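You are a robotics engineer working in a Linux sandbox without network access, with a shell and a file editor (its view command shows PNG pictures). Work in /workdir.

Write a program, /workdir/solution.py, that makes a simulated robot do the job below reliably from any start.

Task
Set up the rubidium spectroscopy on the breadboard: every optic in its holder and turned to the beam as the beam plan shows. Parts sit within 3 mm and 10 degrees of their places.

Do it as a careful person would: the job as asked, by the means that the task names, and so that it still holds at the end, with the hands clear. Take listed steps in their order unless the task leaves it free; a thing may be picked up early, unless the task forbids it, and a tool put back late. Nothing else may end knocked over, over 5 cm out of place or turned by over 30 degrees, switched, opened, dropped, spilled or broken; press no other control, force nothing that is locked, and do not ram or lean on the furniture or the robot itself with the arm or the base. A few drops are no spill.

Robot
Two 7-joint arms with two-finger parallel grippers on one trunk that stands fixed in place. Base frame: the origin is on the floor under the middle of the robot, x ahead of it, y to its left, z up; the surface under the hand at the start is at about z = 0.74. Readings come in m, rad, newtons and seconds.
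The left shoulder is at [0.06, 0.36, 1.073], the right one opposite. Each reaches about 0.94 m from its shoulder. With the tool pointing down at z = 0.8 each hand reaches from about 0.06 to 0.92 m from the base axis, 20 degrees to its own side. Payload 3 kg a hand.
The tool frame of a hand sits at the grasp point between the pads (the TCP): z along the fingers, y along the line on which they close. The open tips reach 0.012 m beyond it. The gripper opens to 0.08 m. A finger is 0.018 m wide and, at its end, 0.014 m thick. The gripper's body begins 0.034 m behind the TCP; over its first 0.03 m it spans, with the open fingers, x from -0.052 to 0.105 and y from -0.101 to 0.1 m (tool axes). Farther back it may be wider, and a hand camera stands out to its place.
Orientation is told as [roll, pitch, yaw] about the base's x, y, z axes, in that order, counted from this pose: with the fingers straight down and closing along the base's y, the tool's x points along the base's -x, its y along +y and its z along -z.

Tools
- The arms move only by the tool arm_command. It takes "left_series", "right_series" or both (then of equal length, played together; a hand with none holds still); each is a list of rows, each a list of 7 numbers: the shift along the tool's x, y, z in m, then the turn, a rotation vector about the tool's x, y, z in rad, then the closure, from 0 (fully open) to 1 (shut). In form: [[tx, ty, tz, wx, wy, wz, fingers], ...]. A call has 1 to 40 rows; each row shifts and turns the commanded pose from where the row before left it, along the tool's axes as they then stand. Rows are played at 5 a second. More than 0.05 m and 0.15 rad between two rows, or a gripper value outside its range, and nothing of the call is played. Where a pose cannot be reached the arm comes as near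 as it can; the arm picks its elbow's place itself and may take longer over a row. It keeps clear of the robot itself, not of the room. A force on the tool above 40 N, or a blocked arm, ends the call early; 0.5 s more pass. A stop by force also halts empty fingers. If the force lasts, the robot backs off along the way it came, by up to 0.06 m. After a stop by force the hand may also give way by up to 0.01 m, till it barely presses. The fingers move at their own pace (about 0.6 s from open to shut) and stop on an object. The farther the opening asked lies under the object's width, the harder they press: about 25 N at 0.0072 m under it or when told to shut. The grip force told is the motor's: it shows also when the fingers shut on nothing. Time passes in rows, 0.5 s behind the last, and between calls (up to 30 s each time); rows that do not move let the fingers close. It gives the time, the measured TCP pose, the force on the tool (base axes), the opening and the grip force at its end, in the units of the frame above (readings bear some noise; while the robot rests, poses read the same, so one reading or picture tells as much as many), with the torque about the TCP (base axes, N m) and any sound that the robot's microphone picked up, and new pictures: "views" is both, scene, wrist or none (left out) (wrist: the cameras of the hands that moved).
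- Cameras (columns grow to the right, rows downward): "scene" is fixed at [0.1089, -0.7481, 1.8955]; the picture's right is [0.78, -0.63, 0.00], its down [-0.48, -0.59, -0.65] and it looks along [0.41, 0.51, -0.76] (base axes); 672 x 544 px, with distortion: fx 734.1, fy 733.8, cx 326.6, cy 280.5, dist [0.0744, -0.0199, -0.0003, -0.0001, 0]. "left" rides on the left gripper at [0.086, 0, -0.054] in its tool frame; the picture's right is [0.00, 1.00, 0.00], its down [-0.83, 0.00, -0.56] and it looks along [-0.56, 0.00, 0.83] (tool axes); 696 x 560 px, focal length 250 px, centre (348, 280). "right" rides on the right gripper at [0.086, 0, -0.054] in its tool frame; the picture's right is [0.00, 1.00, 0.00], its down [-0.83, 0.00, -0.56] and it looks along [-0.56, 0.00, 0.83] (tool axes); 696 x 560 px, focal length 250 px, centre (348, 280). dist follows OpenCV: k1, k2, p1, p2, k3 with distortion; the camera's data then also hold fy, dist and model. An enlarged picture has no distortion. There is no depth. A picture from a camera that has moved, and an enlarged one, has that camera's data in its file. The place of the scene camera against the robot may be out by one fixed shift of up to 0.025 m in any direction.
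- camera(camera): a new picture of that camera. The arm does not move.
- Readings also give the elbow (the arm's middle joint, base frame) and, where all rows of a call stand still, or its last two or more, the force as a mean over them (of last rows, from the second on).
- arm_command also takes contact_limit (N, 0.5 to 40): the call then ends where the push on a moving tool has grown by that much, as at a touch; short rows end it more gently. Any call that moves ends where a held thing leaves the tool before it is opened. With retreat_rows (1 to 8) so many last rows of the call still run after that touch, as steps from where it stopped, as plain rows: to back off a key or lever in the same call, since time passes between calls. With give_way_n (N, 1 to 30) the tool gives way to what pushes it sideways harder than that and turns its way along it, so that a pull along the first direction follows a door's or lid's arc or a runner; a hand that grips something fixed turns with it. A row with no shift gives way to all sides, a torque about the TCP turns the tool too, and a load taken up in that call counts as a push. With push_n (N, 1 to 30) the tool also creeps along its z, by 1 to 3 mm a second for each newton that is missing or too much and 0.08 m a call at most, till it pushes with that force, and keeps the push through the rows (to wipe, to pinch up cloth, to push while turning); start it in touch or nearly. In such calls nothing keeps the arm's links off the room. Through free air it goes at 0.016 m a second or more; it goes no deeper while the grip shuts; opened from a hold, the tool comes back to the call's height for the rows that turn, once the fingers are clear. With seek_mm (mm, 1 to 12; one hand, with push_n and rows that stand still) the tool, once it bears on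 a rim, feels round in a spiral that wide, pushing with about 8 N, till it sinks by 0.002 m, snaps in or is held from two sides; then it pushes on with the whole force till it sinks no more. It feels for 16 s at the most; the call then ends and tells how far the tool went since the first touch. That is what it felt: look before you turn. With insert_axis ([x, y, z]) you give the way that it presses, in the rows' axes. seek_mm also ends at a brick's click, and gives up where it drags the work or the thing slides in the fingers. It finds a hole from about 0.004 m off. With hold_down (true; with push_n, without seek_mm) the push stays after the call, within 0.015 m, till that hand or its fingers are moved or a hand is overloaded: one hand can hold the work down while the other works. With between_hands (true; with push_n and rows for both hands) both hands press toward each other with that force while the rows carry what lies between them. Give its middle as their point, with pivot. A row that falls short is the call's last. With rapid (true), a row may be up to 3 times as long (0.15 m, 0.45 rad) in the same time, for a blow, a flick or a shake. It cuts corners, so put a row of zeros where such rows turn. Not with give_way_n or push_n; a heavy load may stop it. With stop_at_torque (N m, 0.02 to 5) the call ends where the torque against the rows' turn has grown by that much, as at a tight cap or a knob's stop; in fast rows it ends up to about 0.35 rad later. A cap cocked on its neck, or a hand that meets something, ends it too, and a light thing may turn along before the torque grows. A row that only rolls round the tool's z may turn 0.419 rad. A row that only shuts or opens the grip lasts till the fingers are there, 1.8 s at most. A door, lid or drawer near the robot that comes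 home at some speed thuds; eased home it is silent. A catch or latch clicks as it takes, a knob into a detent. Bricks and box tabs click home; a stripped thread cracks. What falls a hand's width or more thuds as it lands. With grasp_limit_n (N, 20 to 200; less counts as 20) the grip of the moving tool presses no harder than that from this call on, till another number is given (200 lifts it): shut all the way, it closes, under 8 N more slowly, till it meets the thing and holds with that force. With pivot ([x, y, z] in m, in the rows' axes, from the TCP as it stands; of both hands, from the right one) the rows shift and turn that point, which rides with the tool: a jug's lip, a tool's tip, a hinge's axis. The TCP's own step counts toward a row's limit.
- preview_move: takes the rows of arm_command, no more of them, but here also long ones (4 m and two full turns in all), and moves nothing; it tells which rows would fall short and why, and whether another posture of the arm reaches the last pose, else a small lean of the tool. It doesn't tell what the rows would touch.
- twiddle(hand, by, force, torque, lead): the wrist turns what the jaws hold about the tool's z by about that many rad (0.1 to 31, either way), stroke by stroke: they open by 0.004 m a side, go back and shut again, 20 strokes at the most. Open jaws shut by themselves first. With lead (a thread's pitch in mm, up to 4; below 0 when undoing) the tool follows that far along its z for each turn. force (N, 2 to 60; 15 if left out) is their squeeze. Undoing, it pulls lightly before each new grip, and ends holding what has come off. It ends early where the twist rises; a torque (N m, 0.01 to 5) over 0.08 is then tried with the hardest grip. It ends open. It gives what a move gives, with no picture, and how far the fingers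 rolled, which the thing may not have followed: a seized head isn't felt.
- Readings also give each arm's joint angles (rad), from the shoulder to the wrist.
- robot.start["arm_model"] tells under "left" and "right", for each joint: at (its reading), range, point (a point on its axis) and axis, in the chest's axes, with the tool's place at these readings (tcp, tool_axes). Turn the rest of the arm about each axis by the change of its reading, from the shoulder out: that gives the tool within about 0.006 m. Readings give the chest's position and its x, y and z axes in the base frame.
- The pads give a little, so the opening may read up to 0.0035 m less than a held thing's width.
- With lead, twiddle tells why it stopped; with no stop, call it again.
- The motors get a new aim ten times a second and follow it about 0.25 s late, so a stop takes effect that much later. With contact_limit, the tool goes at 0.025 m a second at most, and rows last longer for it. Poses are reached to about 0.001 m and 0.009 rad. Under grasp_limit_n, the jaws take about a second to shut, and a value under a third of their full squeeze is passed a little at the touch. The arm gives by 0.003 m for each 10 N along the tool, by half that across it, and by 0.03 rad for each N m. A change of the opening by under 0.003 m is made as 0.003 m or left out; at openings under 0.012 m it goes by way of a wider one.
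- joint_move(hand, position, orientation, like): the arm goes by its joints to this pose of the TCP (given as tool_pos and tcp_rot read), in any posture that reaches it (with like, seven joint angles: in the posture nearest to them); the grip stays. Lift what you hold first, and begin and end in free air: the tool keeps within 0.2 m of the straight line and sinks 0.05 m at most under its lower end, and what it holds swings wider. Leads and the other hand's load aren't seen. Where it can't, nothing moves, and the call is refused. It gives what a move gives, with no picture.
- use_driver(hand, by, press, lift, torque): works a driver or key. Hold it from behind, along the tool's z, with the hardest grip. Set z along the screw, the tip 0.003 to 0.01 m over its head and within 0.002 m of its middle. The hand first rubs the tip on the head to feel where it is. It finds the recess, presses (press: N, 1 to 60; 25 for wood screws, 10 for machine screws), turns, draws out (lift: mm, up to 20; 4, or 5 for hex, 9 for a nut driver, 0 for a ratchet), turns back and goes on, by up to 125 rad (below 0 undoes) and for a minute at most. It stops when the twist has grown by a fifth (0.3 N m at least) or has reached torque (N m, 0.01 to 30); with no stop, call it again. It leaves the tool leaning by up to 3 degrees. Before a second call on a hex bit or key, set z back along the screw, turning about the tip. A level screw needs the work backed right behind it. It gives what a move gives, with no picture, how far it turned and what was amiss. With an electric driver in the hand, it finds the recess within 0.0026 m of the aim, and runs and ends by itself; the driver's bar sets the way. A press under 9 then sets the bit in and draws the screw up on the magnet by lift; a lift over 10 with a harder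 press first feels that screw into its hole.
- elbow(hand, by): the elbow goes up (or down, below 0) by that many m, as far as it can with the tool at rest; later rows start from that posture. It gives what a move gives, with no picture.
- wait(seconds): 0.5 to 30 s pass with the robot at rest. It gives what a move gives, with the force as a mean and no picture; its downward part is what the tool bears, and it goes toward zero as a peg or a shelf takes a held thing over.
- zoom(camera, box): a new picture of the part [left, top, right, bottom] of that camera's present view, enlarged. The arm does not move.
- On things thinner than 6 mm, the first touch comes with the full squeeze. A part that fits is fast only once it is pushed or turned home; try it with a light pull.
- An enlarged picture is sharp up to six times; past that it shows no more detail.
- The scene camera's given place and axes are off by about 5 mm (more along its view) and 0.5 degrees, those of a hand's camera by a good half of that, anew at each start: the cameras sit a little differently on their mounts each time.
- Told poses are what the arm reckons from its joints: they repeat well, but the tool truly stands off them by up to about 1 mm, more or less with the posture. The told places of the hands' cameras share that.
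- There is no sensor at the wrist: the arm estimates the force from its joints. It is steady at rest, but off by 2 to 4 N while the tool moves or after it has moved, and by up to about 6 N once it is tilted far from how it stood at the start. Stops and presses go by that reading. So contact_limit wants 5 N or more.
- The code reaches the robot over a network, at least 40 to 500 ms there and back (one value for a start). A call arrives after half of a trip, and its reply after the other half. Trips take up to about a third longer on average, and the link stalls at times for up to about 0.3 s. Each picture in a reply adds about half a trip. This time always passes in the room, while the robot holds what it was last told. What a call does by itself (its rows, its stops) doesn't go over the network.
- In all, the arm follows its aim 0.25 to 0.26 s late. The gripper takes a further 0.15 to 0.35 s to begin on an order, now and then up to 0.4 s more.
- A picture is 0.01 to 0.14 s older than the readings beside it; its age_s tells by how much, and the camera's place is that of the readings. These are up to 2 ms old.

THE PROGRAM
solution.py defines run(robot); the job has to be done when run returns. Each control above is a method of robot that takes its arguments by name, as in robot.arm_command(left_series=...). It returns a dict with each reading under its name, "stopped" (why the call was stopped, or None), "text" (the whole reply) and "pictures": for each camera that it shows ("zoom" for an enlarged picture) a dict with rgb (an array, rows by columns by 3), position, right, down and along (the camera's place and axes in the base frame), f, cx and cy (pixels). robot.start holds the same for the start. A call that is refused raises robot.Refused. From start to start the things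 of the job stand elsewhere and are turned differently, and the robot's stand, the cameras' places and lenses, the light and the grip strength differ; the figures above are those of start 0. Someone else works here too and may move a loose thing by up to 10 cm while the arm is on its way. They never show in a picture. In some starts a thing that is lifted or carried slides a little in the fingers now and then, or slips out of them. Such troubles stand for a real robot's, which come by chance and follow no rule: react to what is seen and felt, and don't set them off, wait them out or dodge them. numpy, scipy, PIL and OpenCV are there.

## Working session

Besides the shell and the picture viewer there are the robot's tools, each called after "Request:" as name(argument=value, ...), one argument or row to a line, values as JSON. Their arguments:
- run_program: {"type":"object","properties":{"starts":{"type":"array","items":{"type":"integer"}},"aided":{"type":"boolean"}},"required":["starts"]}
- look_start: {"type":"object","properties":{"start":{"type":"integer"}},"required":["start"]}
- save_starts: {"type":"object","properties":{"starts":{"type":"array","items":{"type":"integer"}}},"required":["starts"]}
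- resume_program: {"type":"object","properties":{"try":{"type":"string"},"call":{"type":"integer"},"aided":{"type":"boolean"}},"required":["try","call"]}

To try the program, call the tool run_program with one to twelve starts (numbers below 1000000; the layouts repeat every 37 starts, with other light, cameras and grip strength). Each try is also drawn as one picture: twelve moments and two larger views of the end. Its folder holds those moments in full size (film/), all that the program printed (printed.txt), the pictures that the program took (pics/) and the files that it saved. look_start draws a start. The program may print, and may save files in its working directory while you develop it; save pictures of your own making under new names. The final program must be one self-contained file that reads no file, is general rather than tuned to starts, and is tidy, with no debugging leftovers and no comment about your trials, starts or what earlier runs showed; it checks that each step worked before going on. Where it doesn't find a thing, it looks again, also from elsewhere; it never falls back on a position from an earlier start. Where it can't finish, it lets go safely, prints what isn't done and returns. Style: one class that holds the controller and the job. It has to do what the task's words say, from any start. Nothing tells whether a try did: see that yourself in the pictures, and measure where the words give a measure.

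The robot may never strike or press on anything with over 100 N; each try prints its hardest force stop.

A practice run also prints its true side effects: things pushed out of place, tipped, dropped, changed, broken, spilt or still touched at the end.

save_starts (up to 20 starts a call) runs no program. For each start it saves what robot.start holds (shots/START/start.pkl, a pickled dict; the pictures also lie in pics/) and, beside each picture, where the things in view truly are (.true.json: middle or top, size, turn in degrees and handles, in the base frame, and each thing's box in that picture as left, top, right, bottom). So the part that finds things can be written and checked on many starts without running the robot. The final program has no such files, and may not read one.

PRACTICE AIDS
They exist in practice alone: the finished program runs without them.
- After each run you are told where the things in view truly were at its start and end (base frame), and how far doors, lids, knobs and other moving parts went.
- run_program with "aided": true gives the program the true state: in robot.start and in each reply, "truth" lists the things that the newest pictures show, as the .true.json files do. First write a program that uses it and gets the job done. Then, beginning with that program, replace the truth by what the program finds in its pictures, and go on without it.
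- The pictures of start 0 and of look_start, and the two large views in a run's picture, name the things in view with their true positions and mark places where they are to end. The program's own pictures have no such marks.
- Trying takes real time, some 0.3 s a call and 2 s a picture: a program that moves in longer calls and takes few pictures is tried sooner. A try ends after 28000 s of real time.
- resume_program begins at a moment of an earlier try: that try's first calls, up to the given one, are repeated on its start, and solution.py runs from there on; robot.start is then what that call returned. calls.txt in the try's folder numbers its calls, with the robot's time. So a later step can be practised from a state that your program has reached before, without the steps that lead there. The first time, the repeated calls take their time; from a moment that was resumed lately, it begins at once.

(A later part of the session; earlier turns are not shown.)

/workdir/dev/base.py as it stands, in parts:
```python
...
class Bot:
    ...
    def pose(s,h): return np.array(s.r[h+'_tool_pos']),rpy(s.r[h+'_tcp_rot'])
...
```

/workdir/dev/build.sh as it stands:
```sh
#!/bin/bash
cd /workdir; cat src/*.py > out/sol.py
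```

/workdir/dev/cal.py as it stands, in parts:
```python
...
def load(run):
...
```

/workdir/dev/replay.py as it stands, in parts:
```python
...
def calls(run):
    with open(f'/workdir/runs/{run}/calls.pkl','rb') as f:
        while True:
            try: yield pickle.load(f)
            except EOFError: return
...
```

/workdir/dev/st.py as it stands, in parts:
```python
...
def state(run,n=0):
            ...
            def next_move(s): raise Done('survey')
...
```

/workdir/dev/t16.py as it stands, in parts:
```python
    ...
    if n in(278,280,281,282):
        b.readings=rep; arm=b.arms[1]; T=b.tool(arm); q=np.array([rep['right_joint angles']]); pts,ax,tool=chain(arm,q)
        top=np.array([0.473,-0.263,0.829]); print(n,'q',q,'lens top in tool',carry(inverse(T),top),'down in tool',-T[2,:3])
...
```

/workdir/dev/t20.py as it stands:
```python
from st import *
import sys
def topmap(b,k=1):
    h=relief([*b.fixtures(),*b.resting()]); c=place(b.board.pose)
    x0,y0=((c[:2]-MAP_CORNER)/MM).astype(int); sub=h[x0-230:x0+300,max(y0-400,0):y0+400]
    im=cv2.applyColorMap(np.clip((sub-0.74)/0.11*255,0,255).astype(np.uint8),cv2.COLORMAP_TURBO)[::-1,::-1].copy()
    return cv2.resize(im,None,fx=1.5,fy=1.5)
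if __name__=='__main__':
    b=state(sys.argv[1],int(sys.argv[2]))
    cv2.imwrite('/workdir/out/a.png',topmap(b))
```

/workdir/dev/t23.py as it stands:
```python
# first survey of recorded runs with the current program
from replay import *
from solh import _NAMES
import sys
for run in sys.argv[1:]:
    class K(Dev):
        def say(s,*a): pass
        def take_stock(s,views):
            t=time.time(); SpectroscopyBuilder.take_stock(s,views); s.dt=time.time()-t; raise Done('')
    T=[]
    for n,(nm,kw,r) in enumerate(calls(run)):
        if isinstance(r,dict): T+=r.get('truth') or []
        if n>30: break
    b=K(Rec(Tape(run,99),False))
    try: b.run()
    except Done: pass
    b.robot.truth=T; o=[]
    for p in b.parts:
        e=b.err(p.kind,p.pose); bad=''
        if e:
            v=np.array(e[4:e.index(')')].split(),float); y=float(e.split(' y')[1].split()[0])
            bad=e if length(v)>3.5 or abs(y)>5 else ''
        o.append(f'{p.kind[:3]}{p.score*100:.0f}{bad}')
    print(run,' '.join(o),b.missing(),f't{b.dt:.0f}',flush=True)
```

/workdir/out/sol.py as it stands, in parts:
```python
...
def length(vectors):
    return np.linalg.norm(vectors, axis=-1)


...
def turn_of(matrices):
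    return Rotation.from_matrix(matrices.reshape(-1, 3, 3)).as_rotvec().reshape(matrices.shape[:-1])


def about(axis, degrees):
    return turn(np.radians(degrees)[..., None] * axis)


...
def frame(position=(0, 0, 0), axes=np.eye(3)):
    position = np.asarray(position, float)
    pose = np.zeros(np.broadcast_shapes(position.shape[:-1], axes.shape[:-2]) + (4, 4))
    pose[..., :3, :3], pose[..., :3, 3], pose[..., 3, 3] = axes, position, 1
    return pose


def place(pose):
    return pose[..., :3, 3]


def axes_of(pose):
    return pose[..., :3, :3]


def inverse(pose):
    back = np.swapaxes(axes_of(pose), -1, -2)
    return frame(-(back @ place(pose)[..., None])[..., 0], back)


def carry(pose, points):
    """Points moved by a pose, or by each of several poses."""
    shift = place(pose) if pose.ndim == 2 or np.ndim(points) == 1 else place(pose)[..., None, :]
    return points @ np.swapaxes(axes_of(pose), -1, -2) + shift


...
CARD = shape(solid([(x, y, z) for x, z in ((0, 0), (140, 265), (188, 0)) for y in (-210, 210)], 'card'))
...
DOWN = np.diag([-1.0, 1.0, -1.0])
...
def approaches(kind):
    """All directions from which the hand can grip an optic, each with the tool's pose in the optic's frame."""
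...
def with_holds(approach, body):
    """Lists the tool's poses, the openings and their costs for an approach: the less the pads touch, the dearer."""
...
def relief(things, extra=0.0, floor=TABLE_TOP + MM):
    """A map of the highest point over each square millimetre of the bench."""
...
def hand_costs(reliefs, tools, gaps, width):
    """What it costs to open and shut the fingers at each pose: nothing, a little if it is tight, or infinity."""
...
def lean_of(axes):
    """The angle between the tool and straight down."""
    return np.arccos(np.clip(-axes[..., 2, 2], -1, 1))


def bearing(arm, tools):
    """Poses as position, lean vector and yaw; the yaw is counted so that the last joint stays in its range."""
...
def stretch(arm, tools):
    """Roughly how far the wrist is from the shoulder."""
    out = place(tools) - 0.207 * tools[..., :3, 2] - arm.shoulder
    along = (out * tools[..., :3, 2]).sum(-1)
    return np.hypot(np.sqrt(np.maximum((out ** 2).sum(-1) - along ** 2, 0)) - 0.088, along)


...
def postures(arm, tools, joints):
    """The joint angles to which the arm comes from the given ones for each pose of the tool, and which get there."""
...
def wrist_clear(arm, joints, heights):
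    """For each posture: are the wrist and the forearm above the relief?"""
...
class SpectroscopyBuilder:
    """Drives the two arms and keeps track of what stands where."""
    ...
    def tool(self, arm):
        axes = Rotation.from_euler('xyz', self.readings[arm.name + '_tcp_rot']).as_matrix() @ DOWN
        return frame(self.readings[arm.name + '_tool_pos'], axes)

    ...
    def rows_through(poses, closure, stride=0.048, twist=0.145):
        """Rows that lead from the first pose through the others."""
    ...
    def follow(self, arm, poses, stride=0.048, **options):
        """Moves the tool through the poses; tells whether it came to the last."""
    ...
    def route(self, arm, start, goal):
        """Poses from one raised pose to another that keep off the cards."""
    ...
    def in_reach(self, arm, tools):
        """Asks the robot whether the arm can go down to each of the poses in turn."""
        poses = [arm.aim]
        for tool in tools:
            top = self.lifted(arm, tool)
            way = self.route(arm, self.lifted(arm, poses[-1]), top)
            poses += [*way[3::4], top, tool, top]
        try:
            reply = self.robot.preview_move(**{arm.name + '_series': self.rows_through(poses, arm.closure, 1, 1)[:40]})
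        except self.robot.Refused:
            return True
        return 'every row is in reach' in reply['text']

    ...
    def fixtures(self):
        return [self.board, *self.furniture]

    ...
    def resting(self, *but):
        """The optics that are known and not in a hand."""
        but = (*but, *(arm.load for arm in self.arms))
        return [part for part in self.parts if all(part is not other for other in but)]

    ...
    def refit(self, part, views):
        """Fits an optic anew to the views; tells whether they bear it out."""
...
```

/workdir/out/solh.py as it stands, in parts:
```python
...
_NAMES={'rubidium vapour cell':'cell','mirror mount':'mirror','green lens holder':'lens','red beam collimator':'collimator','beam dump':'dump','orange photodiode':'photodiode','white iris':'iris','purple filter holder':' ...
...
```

```bash
cd /workdir/dev
cat > t25.py <<'EOF'
from st import *
import sys
b=state(sys.argv[1],int(sys.argv[2])); kind=sys.argv[3]
p=[p for p in b.parts if p.kind==kind][0]
print('part',vv_(place(p.pose)),np.degrees(np.arctan2(p.pose[1,0],p.pose[0,0])),'board',vv_(place(b.board.pose)))
for f in b.furniture:
    if f.body is CARD: print('card',vv_(carry(inverse(f.pose),place(p.pose))))
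for name,things in (('fixtures',b.fixtures()),('all',[*b.fixtures(),*b.resting(p)])):
    R=Record(tight=relief(things),roomy=relief(things,0.003),with_optic=relief([*things,p]))
    ways=[w for w in approaches(kind) if lean_of(axes_of(p.pose@w.pose))<1.3]
    ok=[]
    for w in ways:
        w=with_holds(w,p.body)
        if not len(w.holds): continue
        c=w.costs+hand_costs(R,p.pose@w.holds,w.gaps,w.width)
        if np.isfinite(c.min()):
            T=(p.pose@w.holds[c.argmin()])[None]; row=[]
            for arm in b.arms:
                j,reached=postures(arm,T,arm.at); spare=np.minimum(j-arm.limits[:,0],arm.limits[:,1]-j)[0]
                row.append(f"{arm.name[0]} st{stretch(arm,T)[0]:.3f} r{int(reached[0])} sp{spare.min():.2f}(j{spare.argmin()+1}) w{int(wrist_clear(arm,j,R.tight)[0])}")
            br=bearing(b.arms[1],T)[0]
            ok.append((c.min(),f"c{c.min():.1f} w{w.width*1e3:.0f} z{vv_(T[0,:3,2],1)} x{vv_(T[0,:3,0],1)} lean{np.degrees(lean_of(axes_of(T[0]))):.0f} yaw{np.degrees(br[6]):.0f} "+' | '.join(row)))
    print(name,len(ways),len(ok))
    for c,s in sorted(ok)[:16]: print('  ',s)
EOF
python t25.py 016_start14 31 cell; python t25.py 015_start8 17 cell; python t20.py 016_start14 31
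```

```text
part (863.1 -32.4 751.3) -101.09243081358701 board (684.7 9.8 753.0)
card (-104.3 -253.4 11.3)
card (-49.2 224.6 11.2)
fixtures 172 7
   c1.4 w25 z(-0.1 -0.5 -0.9) x(-0.2 -0.8 0.5) lean30 yaw79 l st0.794 r0 sp0.50(j2) w1 | r st0.868 r0 sp0.13(j2) w0
   c1.4 w25 z(-0.1 -0.5 -0.9) x(0.2 0.8 -0.5) lean30 yaw-101 l st0.794 r0 sp0.50(j2) w1 | r st0.868 r0 sp0.00(j7) w0
   c2.1 w69 z(-0.0 -0.0 -1.0) x(-1.0 0.2 0.0) lean0 yaw-11 l st0.813 r0 sp0.50(j2) w1 | r st0.787 r0 sp0.53(j2) w1
   c2.1 w69 z(0.3 -0.1 -1.0) x(0.9 -0.2 0.3) lean15 yaw169 l st0.768 r0 sp0.00(j2) w1 | r st0.748 r0 sp0.00(j2) w1
   c2.1 w69 z(-0.3 0.0 -1.0) x(-0.9 0.2 0.3) lean15 yaw-11 l st0.862 r0 sp0.09(j2) w1 | r st0.829 r0 sp0.50(j2) w1
   c2.4 w69 z(0.5 -0.1 -0.9) x(0.8 -0.2 0.5) lean30 yaw169 l st0.740 r0 sp0.06(j2) w1 | r st0.723 r0 sp0.18(j2) w1
   c2.8 w69 z(0.3 -0.1 -1.0) x(-0.9 0.2 -0.3) lean15 yaw-11 l st0.760 r0 sp0.00(j2) w1 | r st0.741 r0 sp0.05(j4) w1
all 172 5
   c1.4 w25 z(-0.1 -0.5 -0.9) x(-0.2 -0.8 0.5) lean30 yaw79 l st0.794 r0 sp0.50(j2) w1 | r st0.868 r0 sp0.13(j2) w0
   c1.4 w25 z(-0.1 -0.5 -0.9) x(0.2 0.8 -0.5) lean30 yaw-101 l st0.794 r0 sp0.50(j2) w1 | r st0.868 r0 sp0.00(j7) w0
   c2.1 w69 z(0.3 -0.1 -1.0) x(0.9 -0.2 0.3) lean15 yaw169 l st0.768 r0 sp0.00(j2) w1 | r st0.748 r0 sp0.00(j2) w1
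   c2.1 w69 z(-0.3 0.0 -1.0) x(-0.9 0.2 0.3) lean15 yaw-11 l st0.862 r0 sp0.09(j2) w0 | r st0.829 r0 sp0.50(j2) w1
   c2.4 w69 z(0.5 -0.1 -0.9) x(0.8 -0.2 0.5) lean30 yaw169 l st0.744 r0 sp0.00(j2) w1 | r st0.727 r0 sp0.22(j2) w1
part (905.4 -132.7 753.1) 118.01863794710411 board (685.3 -38.8 753.0)
card (-12.4 -346.5 13.1)
card (-50.0 108.6 13.0)
fixtures 172 10
   c1.2 w25 z(0.2 0.1 -1.0) x(-0.5 0.9 -0.0) lean15 yaw-62 l st0.857 r0 sp0.00(j2) w1 | r st0.744 r0 sp0.03(j2) w1
   c1.2 w25 z(0.2 0.1 -1.0) x(0.5 -0.9 0.0) lean15 yaw118 l st0.857 r0 sp0.00(j2) w1 | r st0.744 r0 sp0.04(j2) w1
   c1.8 w25 z(0.3 -0.1 -0.9) x(-0.4 0.9 -0.3) lean21 yaw-64 l st0.840 r0 sp0.07(j2) w1 | r st0.742 r0 sp0.01(j4) w1
   c1.8 w25 z(0.3 -0.1 -0.9) x(0.4 -0.9 0.3) lean21 yaw116 l st0.840 r0 sp0.00(j7) w0 | r st0.742 r0 sp0.00(j2) w1
   c2.1 w69 z(0.2 0.1 -1.0) x(-0.9 -0.5 -0.3) lean15 yaw28 l st0.871 r0 sp0.00(j2) w1 | r st0.749 r0 sp0.00(j2) w1
   c2.1 w69 z(0.2 0.1 -1.0) x(0.9 0.5 0.3) lean15 yaw208 l st0.871 r0 sp0.00(j2) w1 | r st0.749 r0 sp0.00(j2) w1
   c2.1 w69 z(0.4 0.2 -0.9) x(0.8 0.4 0.5) lean30 yaw208 l st0.854 r0 sp0.02(j2) w1 | r st0.717 r1 sp0.23(j2) w1
   c2.1 w69 z(0.6 0.3 -0.7) x(0.6 0.3 0.7) lean45 yaw208 l st0.844 r0 sp0.07(j2) w0 | r st0.704 r1 sp0.25(j2) w0
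   c2.8 w69 z(0.4 0.2 -0.9) x(-0.8 -0.4 -0.5) lean30 yaw28 l st0.854 r0 sp0.04(j2) w1 | r st0.718 r1 sp0.24(j2) w1
   c3.1 w69 z(0.0 -0.0 -1.0) x(-0.9 -0.5 -0.0) lean0 yaw28 l st0.889 r0 sp0.00(j2) w1 | r st0.782 r0 sp0.55(j2) w1
all 172 10
   c1.2 w25 z(0.2 0.1 -1.0) x(-0.5 0.9 -0.0) lean15 yaw-62 l st0.857 r0 sp0.00(j2) w1 | r st0.744 r0 sp0.03(j2) w1
   c1.2 w25 z(0.2 0.1 -1.0) x(0.5 -0.9 0.0) lean15 yaw118 l st0.857 r0 sp0.00(j2) w1 | r st0.744 r0 sp0.04(j2) w1
   c1.8 w25 z(0.3 -0.1 -0.9) x(-0.4 0.9 -0.3) lean21 yaw-64 l st0.840 r0 sp0.07(j2) w0 | r st0.742 r0 sp0.01(j4) w1
   c1.8 w25 z(0.3 -0.1 -0.9) x(0.4 -0.9 0.3) lean21 yaw116 l st0.840 r0 sp0.00(j7) w0 | r st0.742 r0 sp0.00(j2) w1
   c2.1 w69 z(0.2 0.1 -1.0) x(-0.9 -0.5 -0.3) lean15 yaw28 l st0.871 r0 sp0.00(j2) w1 | r st0.749 r0 sp0.00(j2) w1
   c2.1 w69 z(0.2 0.1 -1.0) x(0.9 0.5 0.3) lean15 yaw208 l st0.871 r0 sp0.00(j2) w1 | r st0.749 r0 sp0.00(j2) w1
   c2.1 w69 z(0.4 0.2 -0.9) x(0.8 0.4 0.5) lean30 yaw208 l st0.854 r0 sp0.02(j2) w0 | r st0.717 r1 sp0.23(j2) w1
   c2.1 w69 z(0.6 0.3 -0.7) x(0.6 0.3 0.7) lean45 yaw208 l st0.844 r0 sp0.07(j2) w0 | r st0.704 r1 sp0.25(j2) w0
   c2.8 w69 z(0.4 0.2 -0.9) x(-0.8 -0.4 -0.5) lean30 yaw28 l st0.854 r0 sp0.04(j2) w0 | r st0.718 r1 sp0.24(j2) w1
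   c3.1 w69 z(0.0 -0.0 -1.0) x(-0.9 -0.5 -0.0) lean0 yaw28 l st0.889 r0 sp0.00(j2) w1 | r st0.782 r0 sp0.55(j2) w1
```

View /workdir/out/a.png

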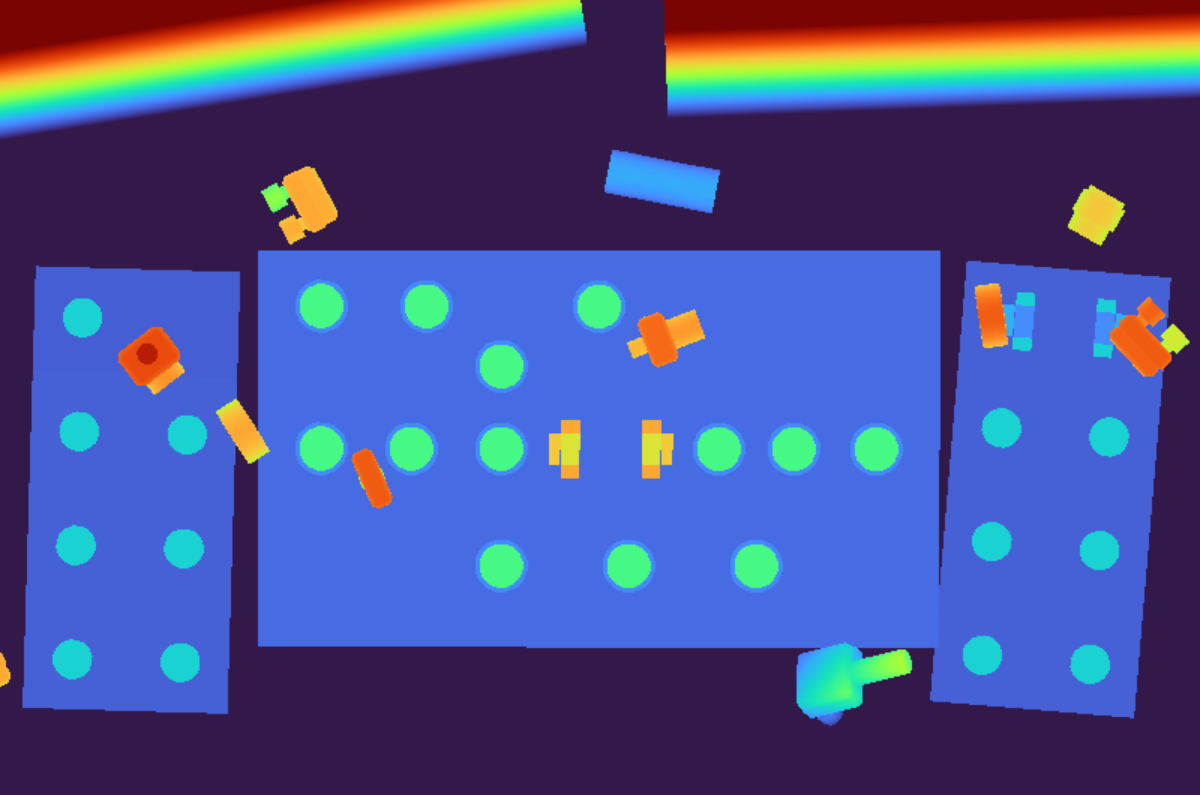

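```bash
cd /workdir/dev && cat > t26.py <<'EOF'
from st import *
import glob,json
R={0:'014_start0',1:'013_start1',2:'013_start2',3:'014_start3',4:'013_start4',5:'016_start5',6:'013_start6',7:'014_start7',8:'014_start8',**{k:f'016_start{k}' for k in range(9,16)}}
for s,run in R.items():
    T={}
    for n,(nm,kw,r) in enumerate(calls(run)):
        if isinstance(r,dict):
            for t in r.get('truth') or []: T.setdefault((t['name'],tuple(np.round(t['centre'],2))),t)
        if n>=30: break
    T=list(T.values()); B=[t for t in T if 'breadboard' in t['name']][0]
    P=[t for t in T if t['name'] in _NAMES]
    d=lambda t:min(length(np.array(t['centre'])-(0.06,sd*0.36,1.073)) for sd in (1,-1))
    P.sort(key=d,reverse=True)
    cell=[t for t in P if 'cell' in t['name']][0]
    print(s,vv_(B['centre'][:2]),' '.join(f"{_NAMES[t['name']][:4]}{vv_(np.array(t['centre'][:2])-B['centre'][:2])}d{d(t):.3f}" for t in P[:3]),'| cell',vv_(np.array(cell['centre'])-[*B['centre'][:2],0.74]),round(cell['yaw']))
EOF
sed -i 's/^import glob,json/from solh import _NAMES/' t26.py; python t26.py; cat ../runs/015_start8/log.txt | cut -c1-200 | tail -30
```

```text
[1 548s 113r] DRAG cell right lean45 at(913.3 -154.6 780.5) by(-24.7 -24.7 0.0) t112
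[6 591s 162r]   touch (0.7 0.7 7.0) F [0.3, -0.2, -0.6] stopped in row 3 (right hand): the force
[9 598s 172r]   LOOK AGAIN ['(890.2 -141.8 752.7)'] False
[17 611s 197r]    now cell (905.4 -132.7 753.1) up1.00 s0.00 shifted ERR(0.4 1.3 0.1) y0 t0/114
[17 611s 302r] DRAG dump left lean0 at(634.1 -57.3 797.8) by(14.1 14.1 0.0) t105
[24 662s 342r]   touch (0.3 -0.9 4.9) F [-0.8, -1.0, 0.1] stopped in row 2 (left hand): the force 
[27 668s 350r]   LOOK AGAIN ['(640.0 -40.1 767.3)'] False
[36 686s 375r]   GONE dump 4 sc-0.01 sup0.25 ERR(-7.5 -19.4 0.4) y-4 t77/78
[36 686s 377r]    now dump (633.2 19.1 758.4) up0.23 s0.49 new ERR(-0.3 0.9 0.2) y-1 t77/78
[36 686s 434r] MOVE dump>floor left c4.9 w23 g38 lean10/8 from(633.2 19.1 758.4) t57
[41 730s 471r]   meas 2 shift (0.6 -0.6 1.7) ERR(0.7 0.3 1.2) y-0 t78/78 c4.9
[46 739s 481r]   meas 3 shift (-0.2 0.1 0.4) ERR(0.6 0.3 1.3) y-0 t79/78 c4.9
[48 744s 486r]   grip True gap20.9 F43.5
[51 752s 502r]   load s0.53 d (-0.0 0.0 0.8) (-3.2 -4.6 11.3) gap20.7 ERR(1.3 2.0 -1.4) y1 t74/76
[56 766s 527r]   put ERR(0.1 2.9 0.1) y1 t78/78
[56 766s 527r] MOVE dump>HOME left c0.8 w23 g38 lean33/45 from(565.1 416.1 746.1) t0
[60 774s 539r]   meas 2 shift (-2.5 -1.5 -1.0) ERR(-0.2 1.2 0.1) y-2 t76/78 c0.8
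[65 784s 551r]   meas 3 shift (-0.0 0.1 -0.4) ERR(-0.3 1.2 -0.1) y-2 t76/78 c0.8
[67 790s 557r]   grip True gap21.1 F43.1
[70 797s 573r]   load s0.70 d (0.2 0.0 0.2) (-0.0 -0.8 0.0) gap21.1 ERR(0.6 0.5 0.5) y-1 t1/2
[72 803s 587r]   load s0.79 d (-0.5 -0.0 0.1) (0.0 -0.8 -0.1) gap21.1 ERR(0.4 0.5 0.6) y-1 t1/2
[72 803s 587r]   seat (0.0 0.0 0.0)
[75 827s 635r]   SEEK (-0.1 -0.6 -22.7) 
[76 829s 638r]   home (-0.5 -0.3 -0.6) F [-1.6, -1.2, 1.5]
[77 829s 641r]   load s0.76 d (-0.3 0.0 -0.1) (-0.0 0.2 0.0) gap21.1 ERR(0.5 -0.2 0.0) y0 t1/0
[81 836s 650r]   put ERR(0.4 1.2 0.1) y1 t0/0Traceback (most recent call last):
  File "/workdir/dev/t26.py", line 10, in <module>
    T=list(T.values()); B=[t for t in T if 'breadboard' in t['name']][0]
                          ~~~~~~~~~~~~~~~~~~~~~~~~~~~~~~~~~~~~~~~~~~~^^^
IndexError: list index out of range
```

```bash
cd /workdir/dev && sed -i "s/B=\[t for t in T if 'breadboard' in t\['name'\]\]\[0\]/B={'centre':place(state(run,0).board.pose)}/; s/cell=\[t for t in P if 'cell' in t\['name'\]\]\[0\]/cell=[t for t in P if 'cell' in t['name']][0]/" t26.py; python t26.py 2>&1 | grep -v DONE; python - <<'EOF'
import pickle
S=pickle.load(open('/workdir/shots/0/start.pkl','rb'))
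print(S['arm_model']['right'])
EOF
```

```text
0 (634.6 -39.1) mirr(185.4 -308.9)d0.823 blue(92.4 259.1)d0.738 yell(66.4 -92.9)d0.736 | cell (-16.6 -162.9 25.0) -168
1 (585.6 -90.1) mirr(170.4 -249.9)d0.756 mirr(74.4 141.1)d0.731 cell(88.4 -42.9)d0.723 | cell (88.4 -42.9 25.0) -39
[30 47s 36r] STOCK board (584.9 -38.9 753.0) missing [] ['coll52', 'phot44', 'yell50', 'lens60', 'cube45', 'filt53', 'blue47', 'cell51', 'mirr52', 'mirr46', 'mirr44', 'mirr43', 'dump36', 'iris33'] ['0.40', '0.43', '0.39', '0.42']
2 (584.9 -38.9) mirr(163.1 -219.1)d0.755 cube(142.1 224.9)d0.752 yell(40.1 33.9)d0.724 | cell (-172.9 -442.1 12.0) 122
3 (684.3 -90.2) cube(161.7 148.2)d0.894 mirr(149.7 -112.8)d0.843 filt(74.7 124.2)d0.822 | cell (-31.3 -207.8 25.0) 100
[30 48s 30r] STOCK board (684.5 110.5 753.0) missing [] ['coll56', 'phot40', 'yell32', 'lens44', 'cube35', 'filt33', 'blue43', 'cell53', 'mirr52', 'mirr50', 'mirr45', 'mirr43', 'dump44', 'iris29'] ['0.38', '0.44', '0.39', '0.42']
4 (684.5 110.5) dump(150.5 -40.5)d0.880 filt(173.5 421.5)d0.868 phot(102.5 453.5)d0.808 | cell (-162.5 -209.5 12.0) -48
5 (734.4 60.1) cube(156.6 143.9)d0.897 mirr(71.6 -8.1)d0.855 coll(26.6 -71.1)d0.833 | cell (90.6 -402.1 12.0) -160
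6 (585.5 110.0) mirr(155.5 -187.0)d0.794 cube(167.5 77.0)d0.775 dump(55.5 -102.0)d0.737 | cell (-33.5 -88.0 25.0) -70
7 (635.2 59.9) mirr(136.8 326.1)d0.771 coll(130.8 -364.9)d0.764 cell(45.8 -161.9)d0.740 | cell (45.8 -161.9 25.0) 176
8 (685.3 -38.8) filt(144.7 19.8)d0.893 cell(152.7 -36.2)d0.886 mirr(145.7 158.8)d0.860 | cell (152.7 -36.2 20.0) 12
9 (584.7 -39.7) cube(162.3 35.7)d0.830 cell(172.3 -199.3)d0.776 dump(112.3 -34.3)d0.755 | cell (172.3 -199.3 13.0) 54
10 (634.9 -39.5) phot(141.1 209.5)d0.795 dump(162.1 -287.5)d0.792 cube(72.1 111.5)d0.764 | cell (-113.9 -90.5 25.0) 57
11 (684.9 59.6) phot(181.1 357.4)d0.858 cube(147.1 226.4)d0.832 dump(50.1 -164.6)d0.776 | cell (-30.9 -29.6 25.0) 71
12 (534.7 60.4) filt(141.3 32.6)d0.734 cell(120.3 -187.4)d0.709 cube(137.3 428.6)d0.694 | cell (120.3 -187.4 25.0) 177
13 (635.4 110.1) cell(169.6 -177.1)d0.862 mirr(120.6 6.9)d0.789 mirr(143.6 392.9)d0.786 | cell (169.6 -177.1 13.0) -133
14 (684.7 9.8) cell(178.3 -41.8)d0.925 mirr(162.3 199.2)d0.854 dump(156.3 -330.8)d0.837 | cell (178.3 -41.8 12.0) 79
15 (734.7 8.7) yell(183.3 -199.7)d0.923 iris(145.3 206.3)d0.883 lens(62.3 6.3)d0.861 | cell (-180.7 -285.7 12.0) -79
{'at': [0.0548, -0.31748, 0.07941, 2.28848, 0.02688, 1.17024, 0.11973], 'range': [[-2.86234, 2.86234], [-1.72788, 1.72788], [-2.86234, 2.86234], [0.10472, 3.03687], [-2.86234, 2.86234], [-0.57596, 3.12414], [-3.64774, 2.07694]], 'point': [[0.06, -0.36, 0.0], [0.06, -0.36, 0.0], [-0.0385, -0.3654, 0.3002], [0.0392, -0.3546, 0.3259], [0.4219, -0.3063, 0.2519], [0.4219, -0.3063, 0.2519], [0.5092, -0.2958, 0.1449]], 'axis': [[0.0, 0.0, 1.0], [-0.0548, 0.9985, 0.0], [-0.3116, -0.0171, 0.95], [-0.1298, 0.9912, -0.0247], [0.9141, 0.1099, -0.3904], [-0.1194, 0.9928, 0.0], [-0.0004, 0.0, -1.0]], 'slides': [False, False, False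, False, False, False, False], 'tcp': [0.5092, -0.2958, 0.0449], 'tool_axes': [[-1.0, 0.0, 0.0004], [0.0, 1.0, 0.0], [-0.0004, 0.0, -1.0]]}
```

```bash
cd /workdir && dev/build.sh && cat > dev/x2.py <<'EOF'

def run(robot):
    b=SpectroscopyBuilder(robot); arm=b.arms[1]; b.furniture=[]
    def pose(s,yaw,lean,z=0.90):
        axes=about(Z,-32)@about(Y,-lean)@about(Z,yaw)@DOWN
        d=about(Z,-32)@X
        for r in np.arange(0.5,1.0,0.0002):
            T=frame(np.r_[(arm.shoulder+d*r)[:2],z],axes)
            if stretch(arm,T[None])[0]>=s: return T
    for yaw,lean in ((0,15),(-170,35),(-90,20)):
        T0=pose(0.66,yaw,lean)
        ok=b.follow(arm,b.route(arm,arm.aim,T0)); print('start',yaw,lean,ok,b.readings['right_joint angles'])
        for s in (0.70,0.705,0.71,0.713,0.716,0.718):
            T=pose(s,yaw,lean)
            r=robot.preview_move(right_series=b.rows_through([arm.aim,T],0.0))
            ok=b.follow(arm,[T],contact_limit=8)
            e=inverse(T)@b.tool(arm)
            print(s,'prev','every row' in r['text'],'ok',ok,'err',(place(e)*1e3).round(1),np.degrees(length(turn_of(axes_of(e)))).round(1),'st',stretch(arm,b.tool(arm)[None]).round(4),'q4',b.readings['right_joint angles'][3],'F',b.readings['right_contact_force'],b.readings['stopped'])
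            if 'every row' not in r['text']: print('    ',r['text'][:200].replace('\n',' '))
            if s in (0.71,0.716):
                up=frame(Z*0.06)@T
                print('   up',b.follow(arm,[up]),'down',b.follow(arm,[T],contact_limit=8),(place(inverse(T)@b.tool(arm))*1e3).round(1),b.readings['stopped'])
        b.follow(arm,[T0])
EOF
cat out/sol.py dev/x2.py > solution.py
```

```text
(no output)
```

Request:
run_program(
  starts=[12],
)

```text
start 12: the program ran to its end; ended at 69 s after 54 calls; force stops 0; side effects: none; picture: runs/017_start12/film.png
truly, at the start (base frame, m): rubidium vapour cell middle [0.655, -0.127, 0.765], turned 177.0 degrees; blue waveplate middle [0.529, 0.395, 0.789], turned 111.0 degrees; mirror mount middle [0.48, 0.25, 0.77], turned -147.0 degrees; orange photodiode middle [0.481, 0.479, 0.785], turned 41.0 degrees; white iris middle [0.432, 0.198, 0.791], turned -9.0 degrees; mirror mount middle [0.409, 0.515, 0.778], turned -38.0 degrees; purple filter holder middle [0.676, 0.093, 0.777], turned 28.0 degrees; splitter cube middle [0.672, 0.489, 0.773], turned -179.0 degrees; green lens holder middle [0.363, -0.211, 0.778], turned 177.0 degrees; mirror mount middle [0.592, -0.073, 0.791], turned -67.0 degrees; red beam collimator middle [0.393, 0.083, 0.776], turned -47.0 degrees; yellow waveplate middle [0.476, -0.128, 0.791], turned -79.0 degrees; mirror mount middle [0.522, -0.377, 0.751], turned 168.0 degrees; beam dump middle [0.632, -0.353, 0.774], turned 6.0 degrees; post stand middle [0.525, -0.262, 0.755], turned -90.0 degrees; post stand middle [0.525, 0.356, 0.755], turned -89.0 degrees
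truly, at the end (base frame, m): rubidium vapour cell middle [0.655, -0.127, 0.765], turned 177.0 degrees; blue waveplate middle [0.529, 0.395, 0.789], turned 111.0 degrees; mirror mount middle [0.48, 0.25, 0.77], turned -147.0 degrees; orange photodiode middle [0.481, 0.479, 0.785], turned 41.0 degrees; white iris middle [0.432, 0.198, 0.791], turned -9.0 degrees; mirror mount middle [0.409, 0.515, 0.778], turned -38.0 degrees; purple filter holder middle [0.676, 0.093, 0.777], turned 28.0 degrees; splitter cube middle [0.672, 0.489, 0.773], turned -179.0 degrees; green lens holder middle [0.363, -0.211, 0.778], turned 177.0 degrees; mirror mount middle [0.592, -0.073, 0.791], turned -67.0 degrees; red beam collimator middle [0.393, 0.083, 0.776], turned -47.0 degrees; yellow waveplate middle [0.476, -0.128, 0.791], turned -79.0 degrees; mirror mount middle [0.522, -0.377, 0.751], turned 168.0 degrees; beam dump middle [0.632, -0.353, 0.774], turned 6.0 degrees; post stand middle [0.525, 0.356, 0.755], turned -89.0 degrees; white mailer left lid wing middle [0.665, -1.115, 0.741], turned to 0.0 degrees (shut 90.0, open 0.0)
truly, parts that move: white mailer left lid wing turns from 90 (shut) to 0 (open) degrees: 0 at the start, 0 to 0 on the way, 0 at the end
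start 0 15 True [-0.44, 0.869, -0.166, 1.281, 0.178, 0.745, -0.091]
0.7 prev True ok True err [ 0.4 -0.3  0.3] 0.2 st [0.7001] q4 0.927 F [-0.6, 0.4, -0.1] None
0.705 prev True ok True err [ 0.9 -0.1  0.6] 0.2 st [0.7046] q4 0.866 F [-0.8, 0.9, 1.1] None
0.71 prev True ok True err [ 0.4 -0.1  0.3] 0.2 st [0.7101] q4 0.785 F [-0.5, 0.7, -0.2] None
   up True down True [ 0.5 -0.7  0.4] None
0.713 prev True ok True err [ 0.2 -0.3  0.3] 0.2 st [0.7133] q4 0.728 F [-0.8, 1.8, -0.1] None
0.716 prev True ok True err [ 1.1 -0.6 -0.3] 0.2 st [0.7152] q4 0.67 F [-0.4, 1.0, -0.4] None
   up True down True [ 0.4 -0.8  0.3] None
0.718 prev True ok True err [ 0.3 -0.4  0.1] 0.2 st [0.7181] q4 0.572 F [-0.1, 1.3, 1.1] None
start -170 35 True [-0.853, 1.005, 0.394, 1.246, -0.66, 0.379, -2.944]
0.7 prev True ok True err [-0.7 -0.3  0.2] 0.1 st [0.6997] q4 0.904 F [-1.7, 0.3, -0.3] None
0.705 prev True ok True err [-0.8  0.3  0.1] 0.1 st [0.7043] q4 0.846 F [-0.5, 0.4, -0.8] None
0.71 prev True ok True err [ 0.4  0.4 -0.2] 0.1 st [0.7101] q4 0.757 F [-0.3, 0.3, 0.0] None
   up True down True [-0.4 -0.3 -0.2] None
0.713 prev True ok True err [-0.9  0.4  0.3] 0.1 st [0.7124] q4 0.714 F [-0.2, 0.2, -1.0] None
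0.716 prev True ok True err [-0.9 -0.1  0.4] 0.1 st [0.7154] q4 0.641 F [-0.9, 0.5, -0.2] None
   up True down True [-1.1 -0.1  0.3] None
0.718 prev True ok True err [-0.7  0.4 -0.2] 0.1 st [0.7173] q4 0.578 F [-1.1, 0.7, -0.4] None
start -90 20 True [-0.232, 0.944, -0.468, 1.265, 0.546, 0.689, 1.304]
0.7 prev True ok True err [-0.9 -0.9  0.3] 0.2 st [0.6994] q4 0.918 F [-1.2, -0.3, 0.0] None
0.705 prev True ok True err [-0.5 -0.5  0.7] 0.2 st [0.7046] q4 0.85 F [-0.7, 0.3, 0.2] None
0.71 prev True ok True err [-0.6  0.2 -0.2] 0.2 st [0.71] q4 0.768 F [-0.8, 0.4, 0.4] None
   up True down True [-0.4 -0.1  0.1] None
0.713 prev True ok True err [-0.5 -0.7  0.7] 0.2 st [0.7128] q4 0.719 F [-0.5, 1.3, -1.6] None
0.716 prev True ok True err [-0.6 -0.2  0.4] 0.2 st [0.7159] q4 0.637 F [-0.3, 0.6, 0.0] None
   up True down True [-0.8 -0.4  0.5] None
0.718 prev True ok True err [-0.7 -0.3  0.1] 0.2 st [0.7177] q4 0.567 F [-1.4, 0.5, -0.1] None
```

```bash
cd /workdir/dev; grep -h "MOVE\|DRAG" ../runs/016_start13/log.txt | cut -c1-150; cat > t27.py <<'EOF'
from st import *
import sys,cProfile,pstats
b=state(sys.argv[1],int(sys.argv[2]))
pr=cProfile.Profile(); pr.enable(); m=b.next_move(); pr.disable()
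st=pstats.Stats(pr); st.sort_stats('cumulative').print_stats(22)
EOF
export OMP_NUM_THREADS=1 OPENBLAS_NUM_THREADS=1; python t27.py 016_start13 400 | cut -c1-150 | grep -v "^$"
```

```text
[30 43s 268r] MOVE mirror>socket left c0.1 w38 g53 lean0/0 from(758.4 108.8 753.0) t38
[53 116s 364r] MOVE collimator>HOME left c1.1 w30 g38 lean0/0 from(689.6 73.5 753.4) t1
[75 151s 418r] MOVE iris>HOME left c0.0 w38 g52 lean0/0 from(505.4 74.2 740.4) t0
[126 227s 561r] MOVE iris>HOME left c2.2 w12 g27 lean48/30 from(509.7 50.0 747.0) t6
[151 299s 661r] MOVE mirror>HOME left c0.1 w38 g53 lean0/0 from(777.6 495.4 751.2) t1
[173 333s 722r] MOVE dump>HOME left c0.1 w23 g38 lean0/0 from(547.3 -172.0 750.7) t1
[195 368s 779r] MOVE cube>HOME left c1.8 w20 g35 lean0/0 from(668.8 205.2 754.3) t0
[217 403s 836r] MOVE cell>HOME right c1.2 w25 g40 lean15/15 from(805.8 -67.5 752.3) t0
[237 442s 886r] MOVE cell>HOME left c1.8 w25 g33 lean15/0 from(805.1 -8.0 752.8) t0
[240 451s 903r] MOVE cell>HOME left c3.3 w69 g77 lean15/0 from(804.3 -8.0 750.6) t5
[268 501s 980r] MOVE mirror>HOME left c0.1 w38 g53 lean0/0 from(627.0 328.7 752.7) t1
[290 536s 1038r] MOVE blue waveplate>HOME left c0.0 w38 g52 lean0/0 from(624.0 538.1 740.2) t0
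[312 576s 1097r] MOVE yellow waveplate>HOME left c0.3 w38 g52 lean15/15 from(604.9 62.5 753.1) t0
[332 601s 1216r] MOVE collimator>socket left c0.0 w30 g45 lean0/0 from(730.3 110.6 759.3) t75
[335 634s 1311r] MOVE collimator>socket left c0.0 w30 g45 lean0/0 from(729.3 110.3 759.1) t68
[337 665s 1430r] MOVE collimator>socket left c0.2 w30 g45 lean15/15 from(729.6 110.1 758.9) t81
[339 700s 1528r] MOVE collimator>socket left c0.2 w30 g45 lean15/15 from(729.4 110.3 758.7) t62
[341 731s 1623r] MOVE collimator>socket left c0.2 w30 g45 lean15/15 from(729.3 110.3 758.5) t64
[343 766s 1697r] MOVE collimator>socket left c0.3 w30 g45 lean15/15 from(729.6 110.0 758.4) t56
[345 797s 1769r] MOVE collimator>socket left c0.3 w30 g45 lean15/15 from(729.8 109.9 758.2) t57
[347 828s 1852r] MOVE collimator>socket left c0.3 w30 g45 lean15/15 from(729.9 109.9 758.1) t68
[349 859s 1927r] MOVE collimator>socket left c1.0 w30 g45 lean0/0 from(730.1 110.0 758.0) t50
[351 893s 2004r] MOVE collimator>socket left c1.0 w30 g45 lean0/0 from(730.0 110.0 757.9) t50
[353 924s 2081r] MOVE collimator>socket left c1.4 w30 g45 lean30/30 from(730.0 109.8 757.8) t58
[355 955s 2156r] MOVE collimator>socket left c1.4 w30 g45 lean30/30 from(730.2 110.0 757.8) t58
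[357 986s 2240r] MOVE collimator>socket left c1.4 w30 g45 lean30/30 from(730.2 109.9 757.7) t63
[359 1020s 2316r] MOVE collimator>socket left c1.4 w30 g45 lean30/30 from(730.1 110.3 757.6) t49
[361 1051s 2396r] MOVE collimator>socket right c1.6 w30 g45 lean15/15 from(730.1 110.5 757.5) t58
[365 1091s 2477r] MOVE collimator>socket right c1.6 w30 g45 lean15/15 from(730.7 108.9 757.3) t52
[367 1122s 2548r] MOVE collimator>socket right c1.7 w30 g45 lean30/30 from(730.9 109.3 757.3) t53
[369 1154s 2615r] MOVE collimator>socket right c1.7 w30 g45 lean30/30 from(730.9 109.5 757.2) t48
[371 1185s 2688r] MOVE collimator>socket right c1.8 w30 g45 lean30/30 from(731.0 109.4 757.1) t52
[373 1220s 2763r] MOVE collimator>socket right c1.8 w30 g45 lean30/30 from(730.8 108.7 757.0) t48
[375 1251s 2834r] MOVE collimator>socket left c2.5 w30 g45 lean45/45 from(730.8 108.7 756.8) t51
[378 1290s 2914r] MOVE collimator>socket left c2.5 w30 g45 lean45/45 from(731.2 110.2 756.8) t47
[380 1322s 2995r] MOVE collimator>socket left c2.6 w16 g31 lean0/0 from(731.2 110.0 756.8) t57
[382 1356s 3078r] MOVE collimator>socket left c2.6 w16 g31 lean0/0 from(730.1 109.6 756.8) t58
[384 1387s 3154r] MOVE collimator>socket left c2.7 w16 g31 lean15/15 from(730.0 109.9 756.8) t52
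[386 1418s 3239r] MOVE collimator>socket left c2.7 w16 g31 lean15/15 from(730.8 110.0 756.8) t62
[388 1450s 3320r] MOVE collimator>socket left c2.7 w16 g31 lean15/15 from(730.2 109.8 756.8) t57
[390 1484s 3395r] MOVE collimator>socket left c2.7 w16 g31 lean15/15 from(730.6 109.8 756.8) t57
[392 1515s 3467r] MOVE collimator>socket right c2.9 w30 g45 lean45/45 from(730.7 109.8 756.8) t56
[395 1552s 3543r] MOVE collimator>socket right c2.9 w30 g45 lean45/45 from(731.2 109.4 756.7) t55
[397 1584s 3628r] MOVE collimator>socket right c2.9 w30 g45 lean45/45 from(731.0 109.4 756.6) t65
MOVE collimator>socket left c0.0 w30 g45 lean0/0 from(731.0 109.4 756.6) t92
         45041716 function calls (45041594 primitive calls) in 92.442 seconds
   Ordered by: cumulative time
   List reduced from 252 to 22 due to restriction <22>
   ncalls  tottime  percall  cumtime  percall filename:lineno(function)
        1    0.000    0.000   92.442   92.442 /workdir/out/solh.py:1926(next_move)
        1    0.000    0.000   92.442   92.442 /workdir/out/solh.py:1561(next_move)
      688    3.573    0.005   92.302    0.134 /workdir/out/solh.py:1397(moves)
      136    0.008    0.000   89.228    0.656 /workdir/out/solh.py:1449(best_move)
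      136    0.005    0.000   89.220    0.656 {built-in method builtins.next}
   115/19    0.004    0.000   74.543    3.923 /workdir/out/solh.py:1456(goals)
     2602    0.172    0.000   55.331    0.021 /workdir/out/solh.py:970(strain)
     2602    3.581    0.001   49.318    0.019 /workdir/out/solh.py:943(postures)
   141655    3.303    0.000   26.290    0.000 /workdir/out/solh.py:897(hand_costs)
    41632    6.701    0.000   22.120    0.001 /workdir/out/solh.py:933(chain)
   424965    7.221    0.000   20.350    0.000 /workdir/out/solh.py:886(hand_clear)
    19/18    0.001    0.000   16.381    0.910 /workdir/out/solh.py:1495(towards)
    36428    3.386    0.000   14.370    0.000 /workdir/out/solh.py:38(turn_of)
    93397    1.669    0.000    6.986    0.000 /workdir/out/solh.py:880(above)
        9    0.000    0.000    6.834    0.759 /workdir/out/solh.py:1476(in_the_way)
       16    0.000    0.000    6.779    0.424 /workdir/out/solh.py:1481(frees)
   629612    2.810    0.000    6.076    0.000 /workdir/out/solh.py:54(frame)
     2602    1.889    0.001    5.705    0.002 /workdir/out/solh.py:958(wrist_clear)
  2125234    1.122    0.000    5.019    0.000 {method 'any' of 'numpy.ndarray' objects}
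   369676    4.390    0.000    4.889    0.000 /workdir/out/solh.py:32(turn)
  2431567    4.587    0.000    4.587    0.000 {method 'reduce' of 'numpy.ufunc' objects}
```

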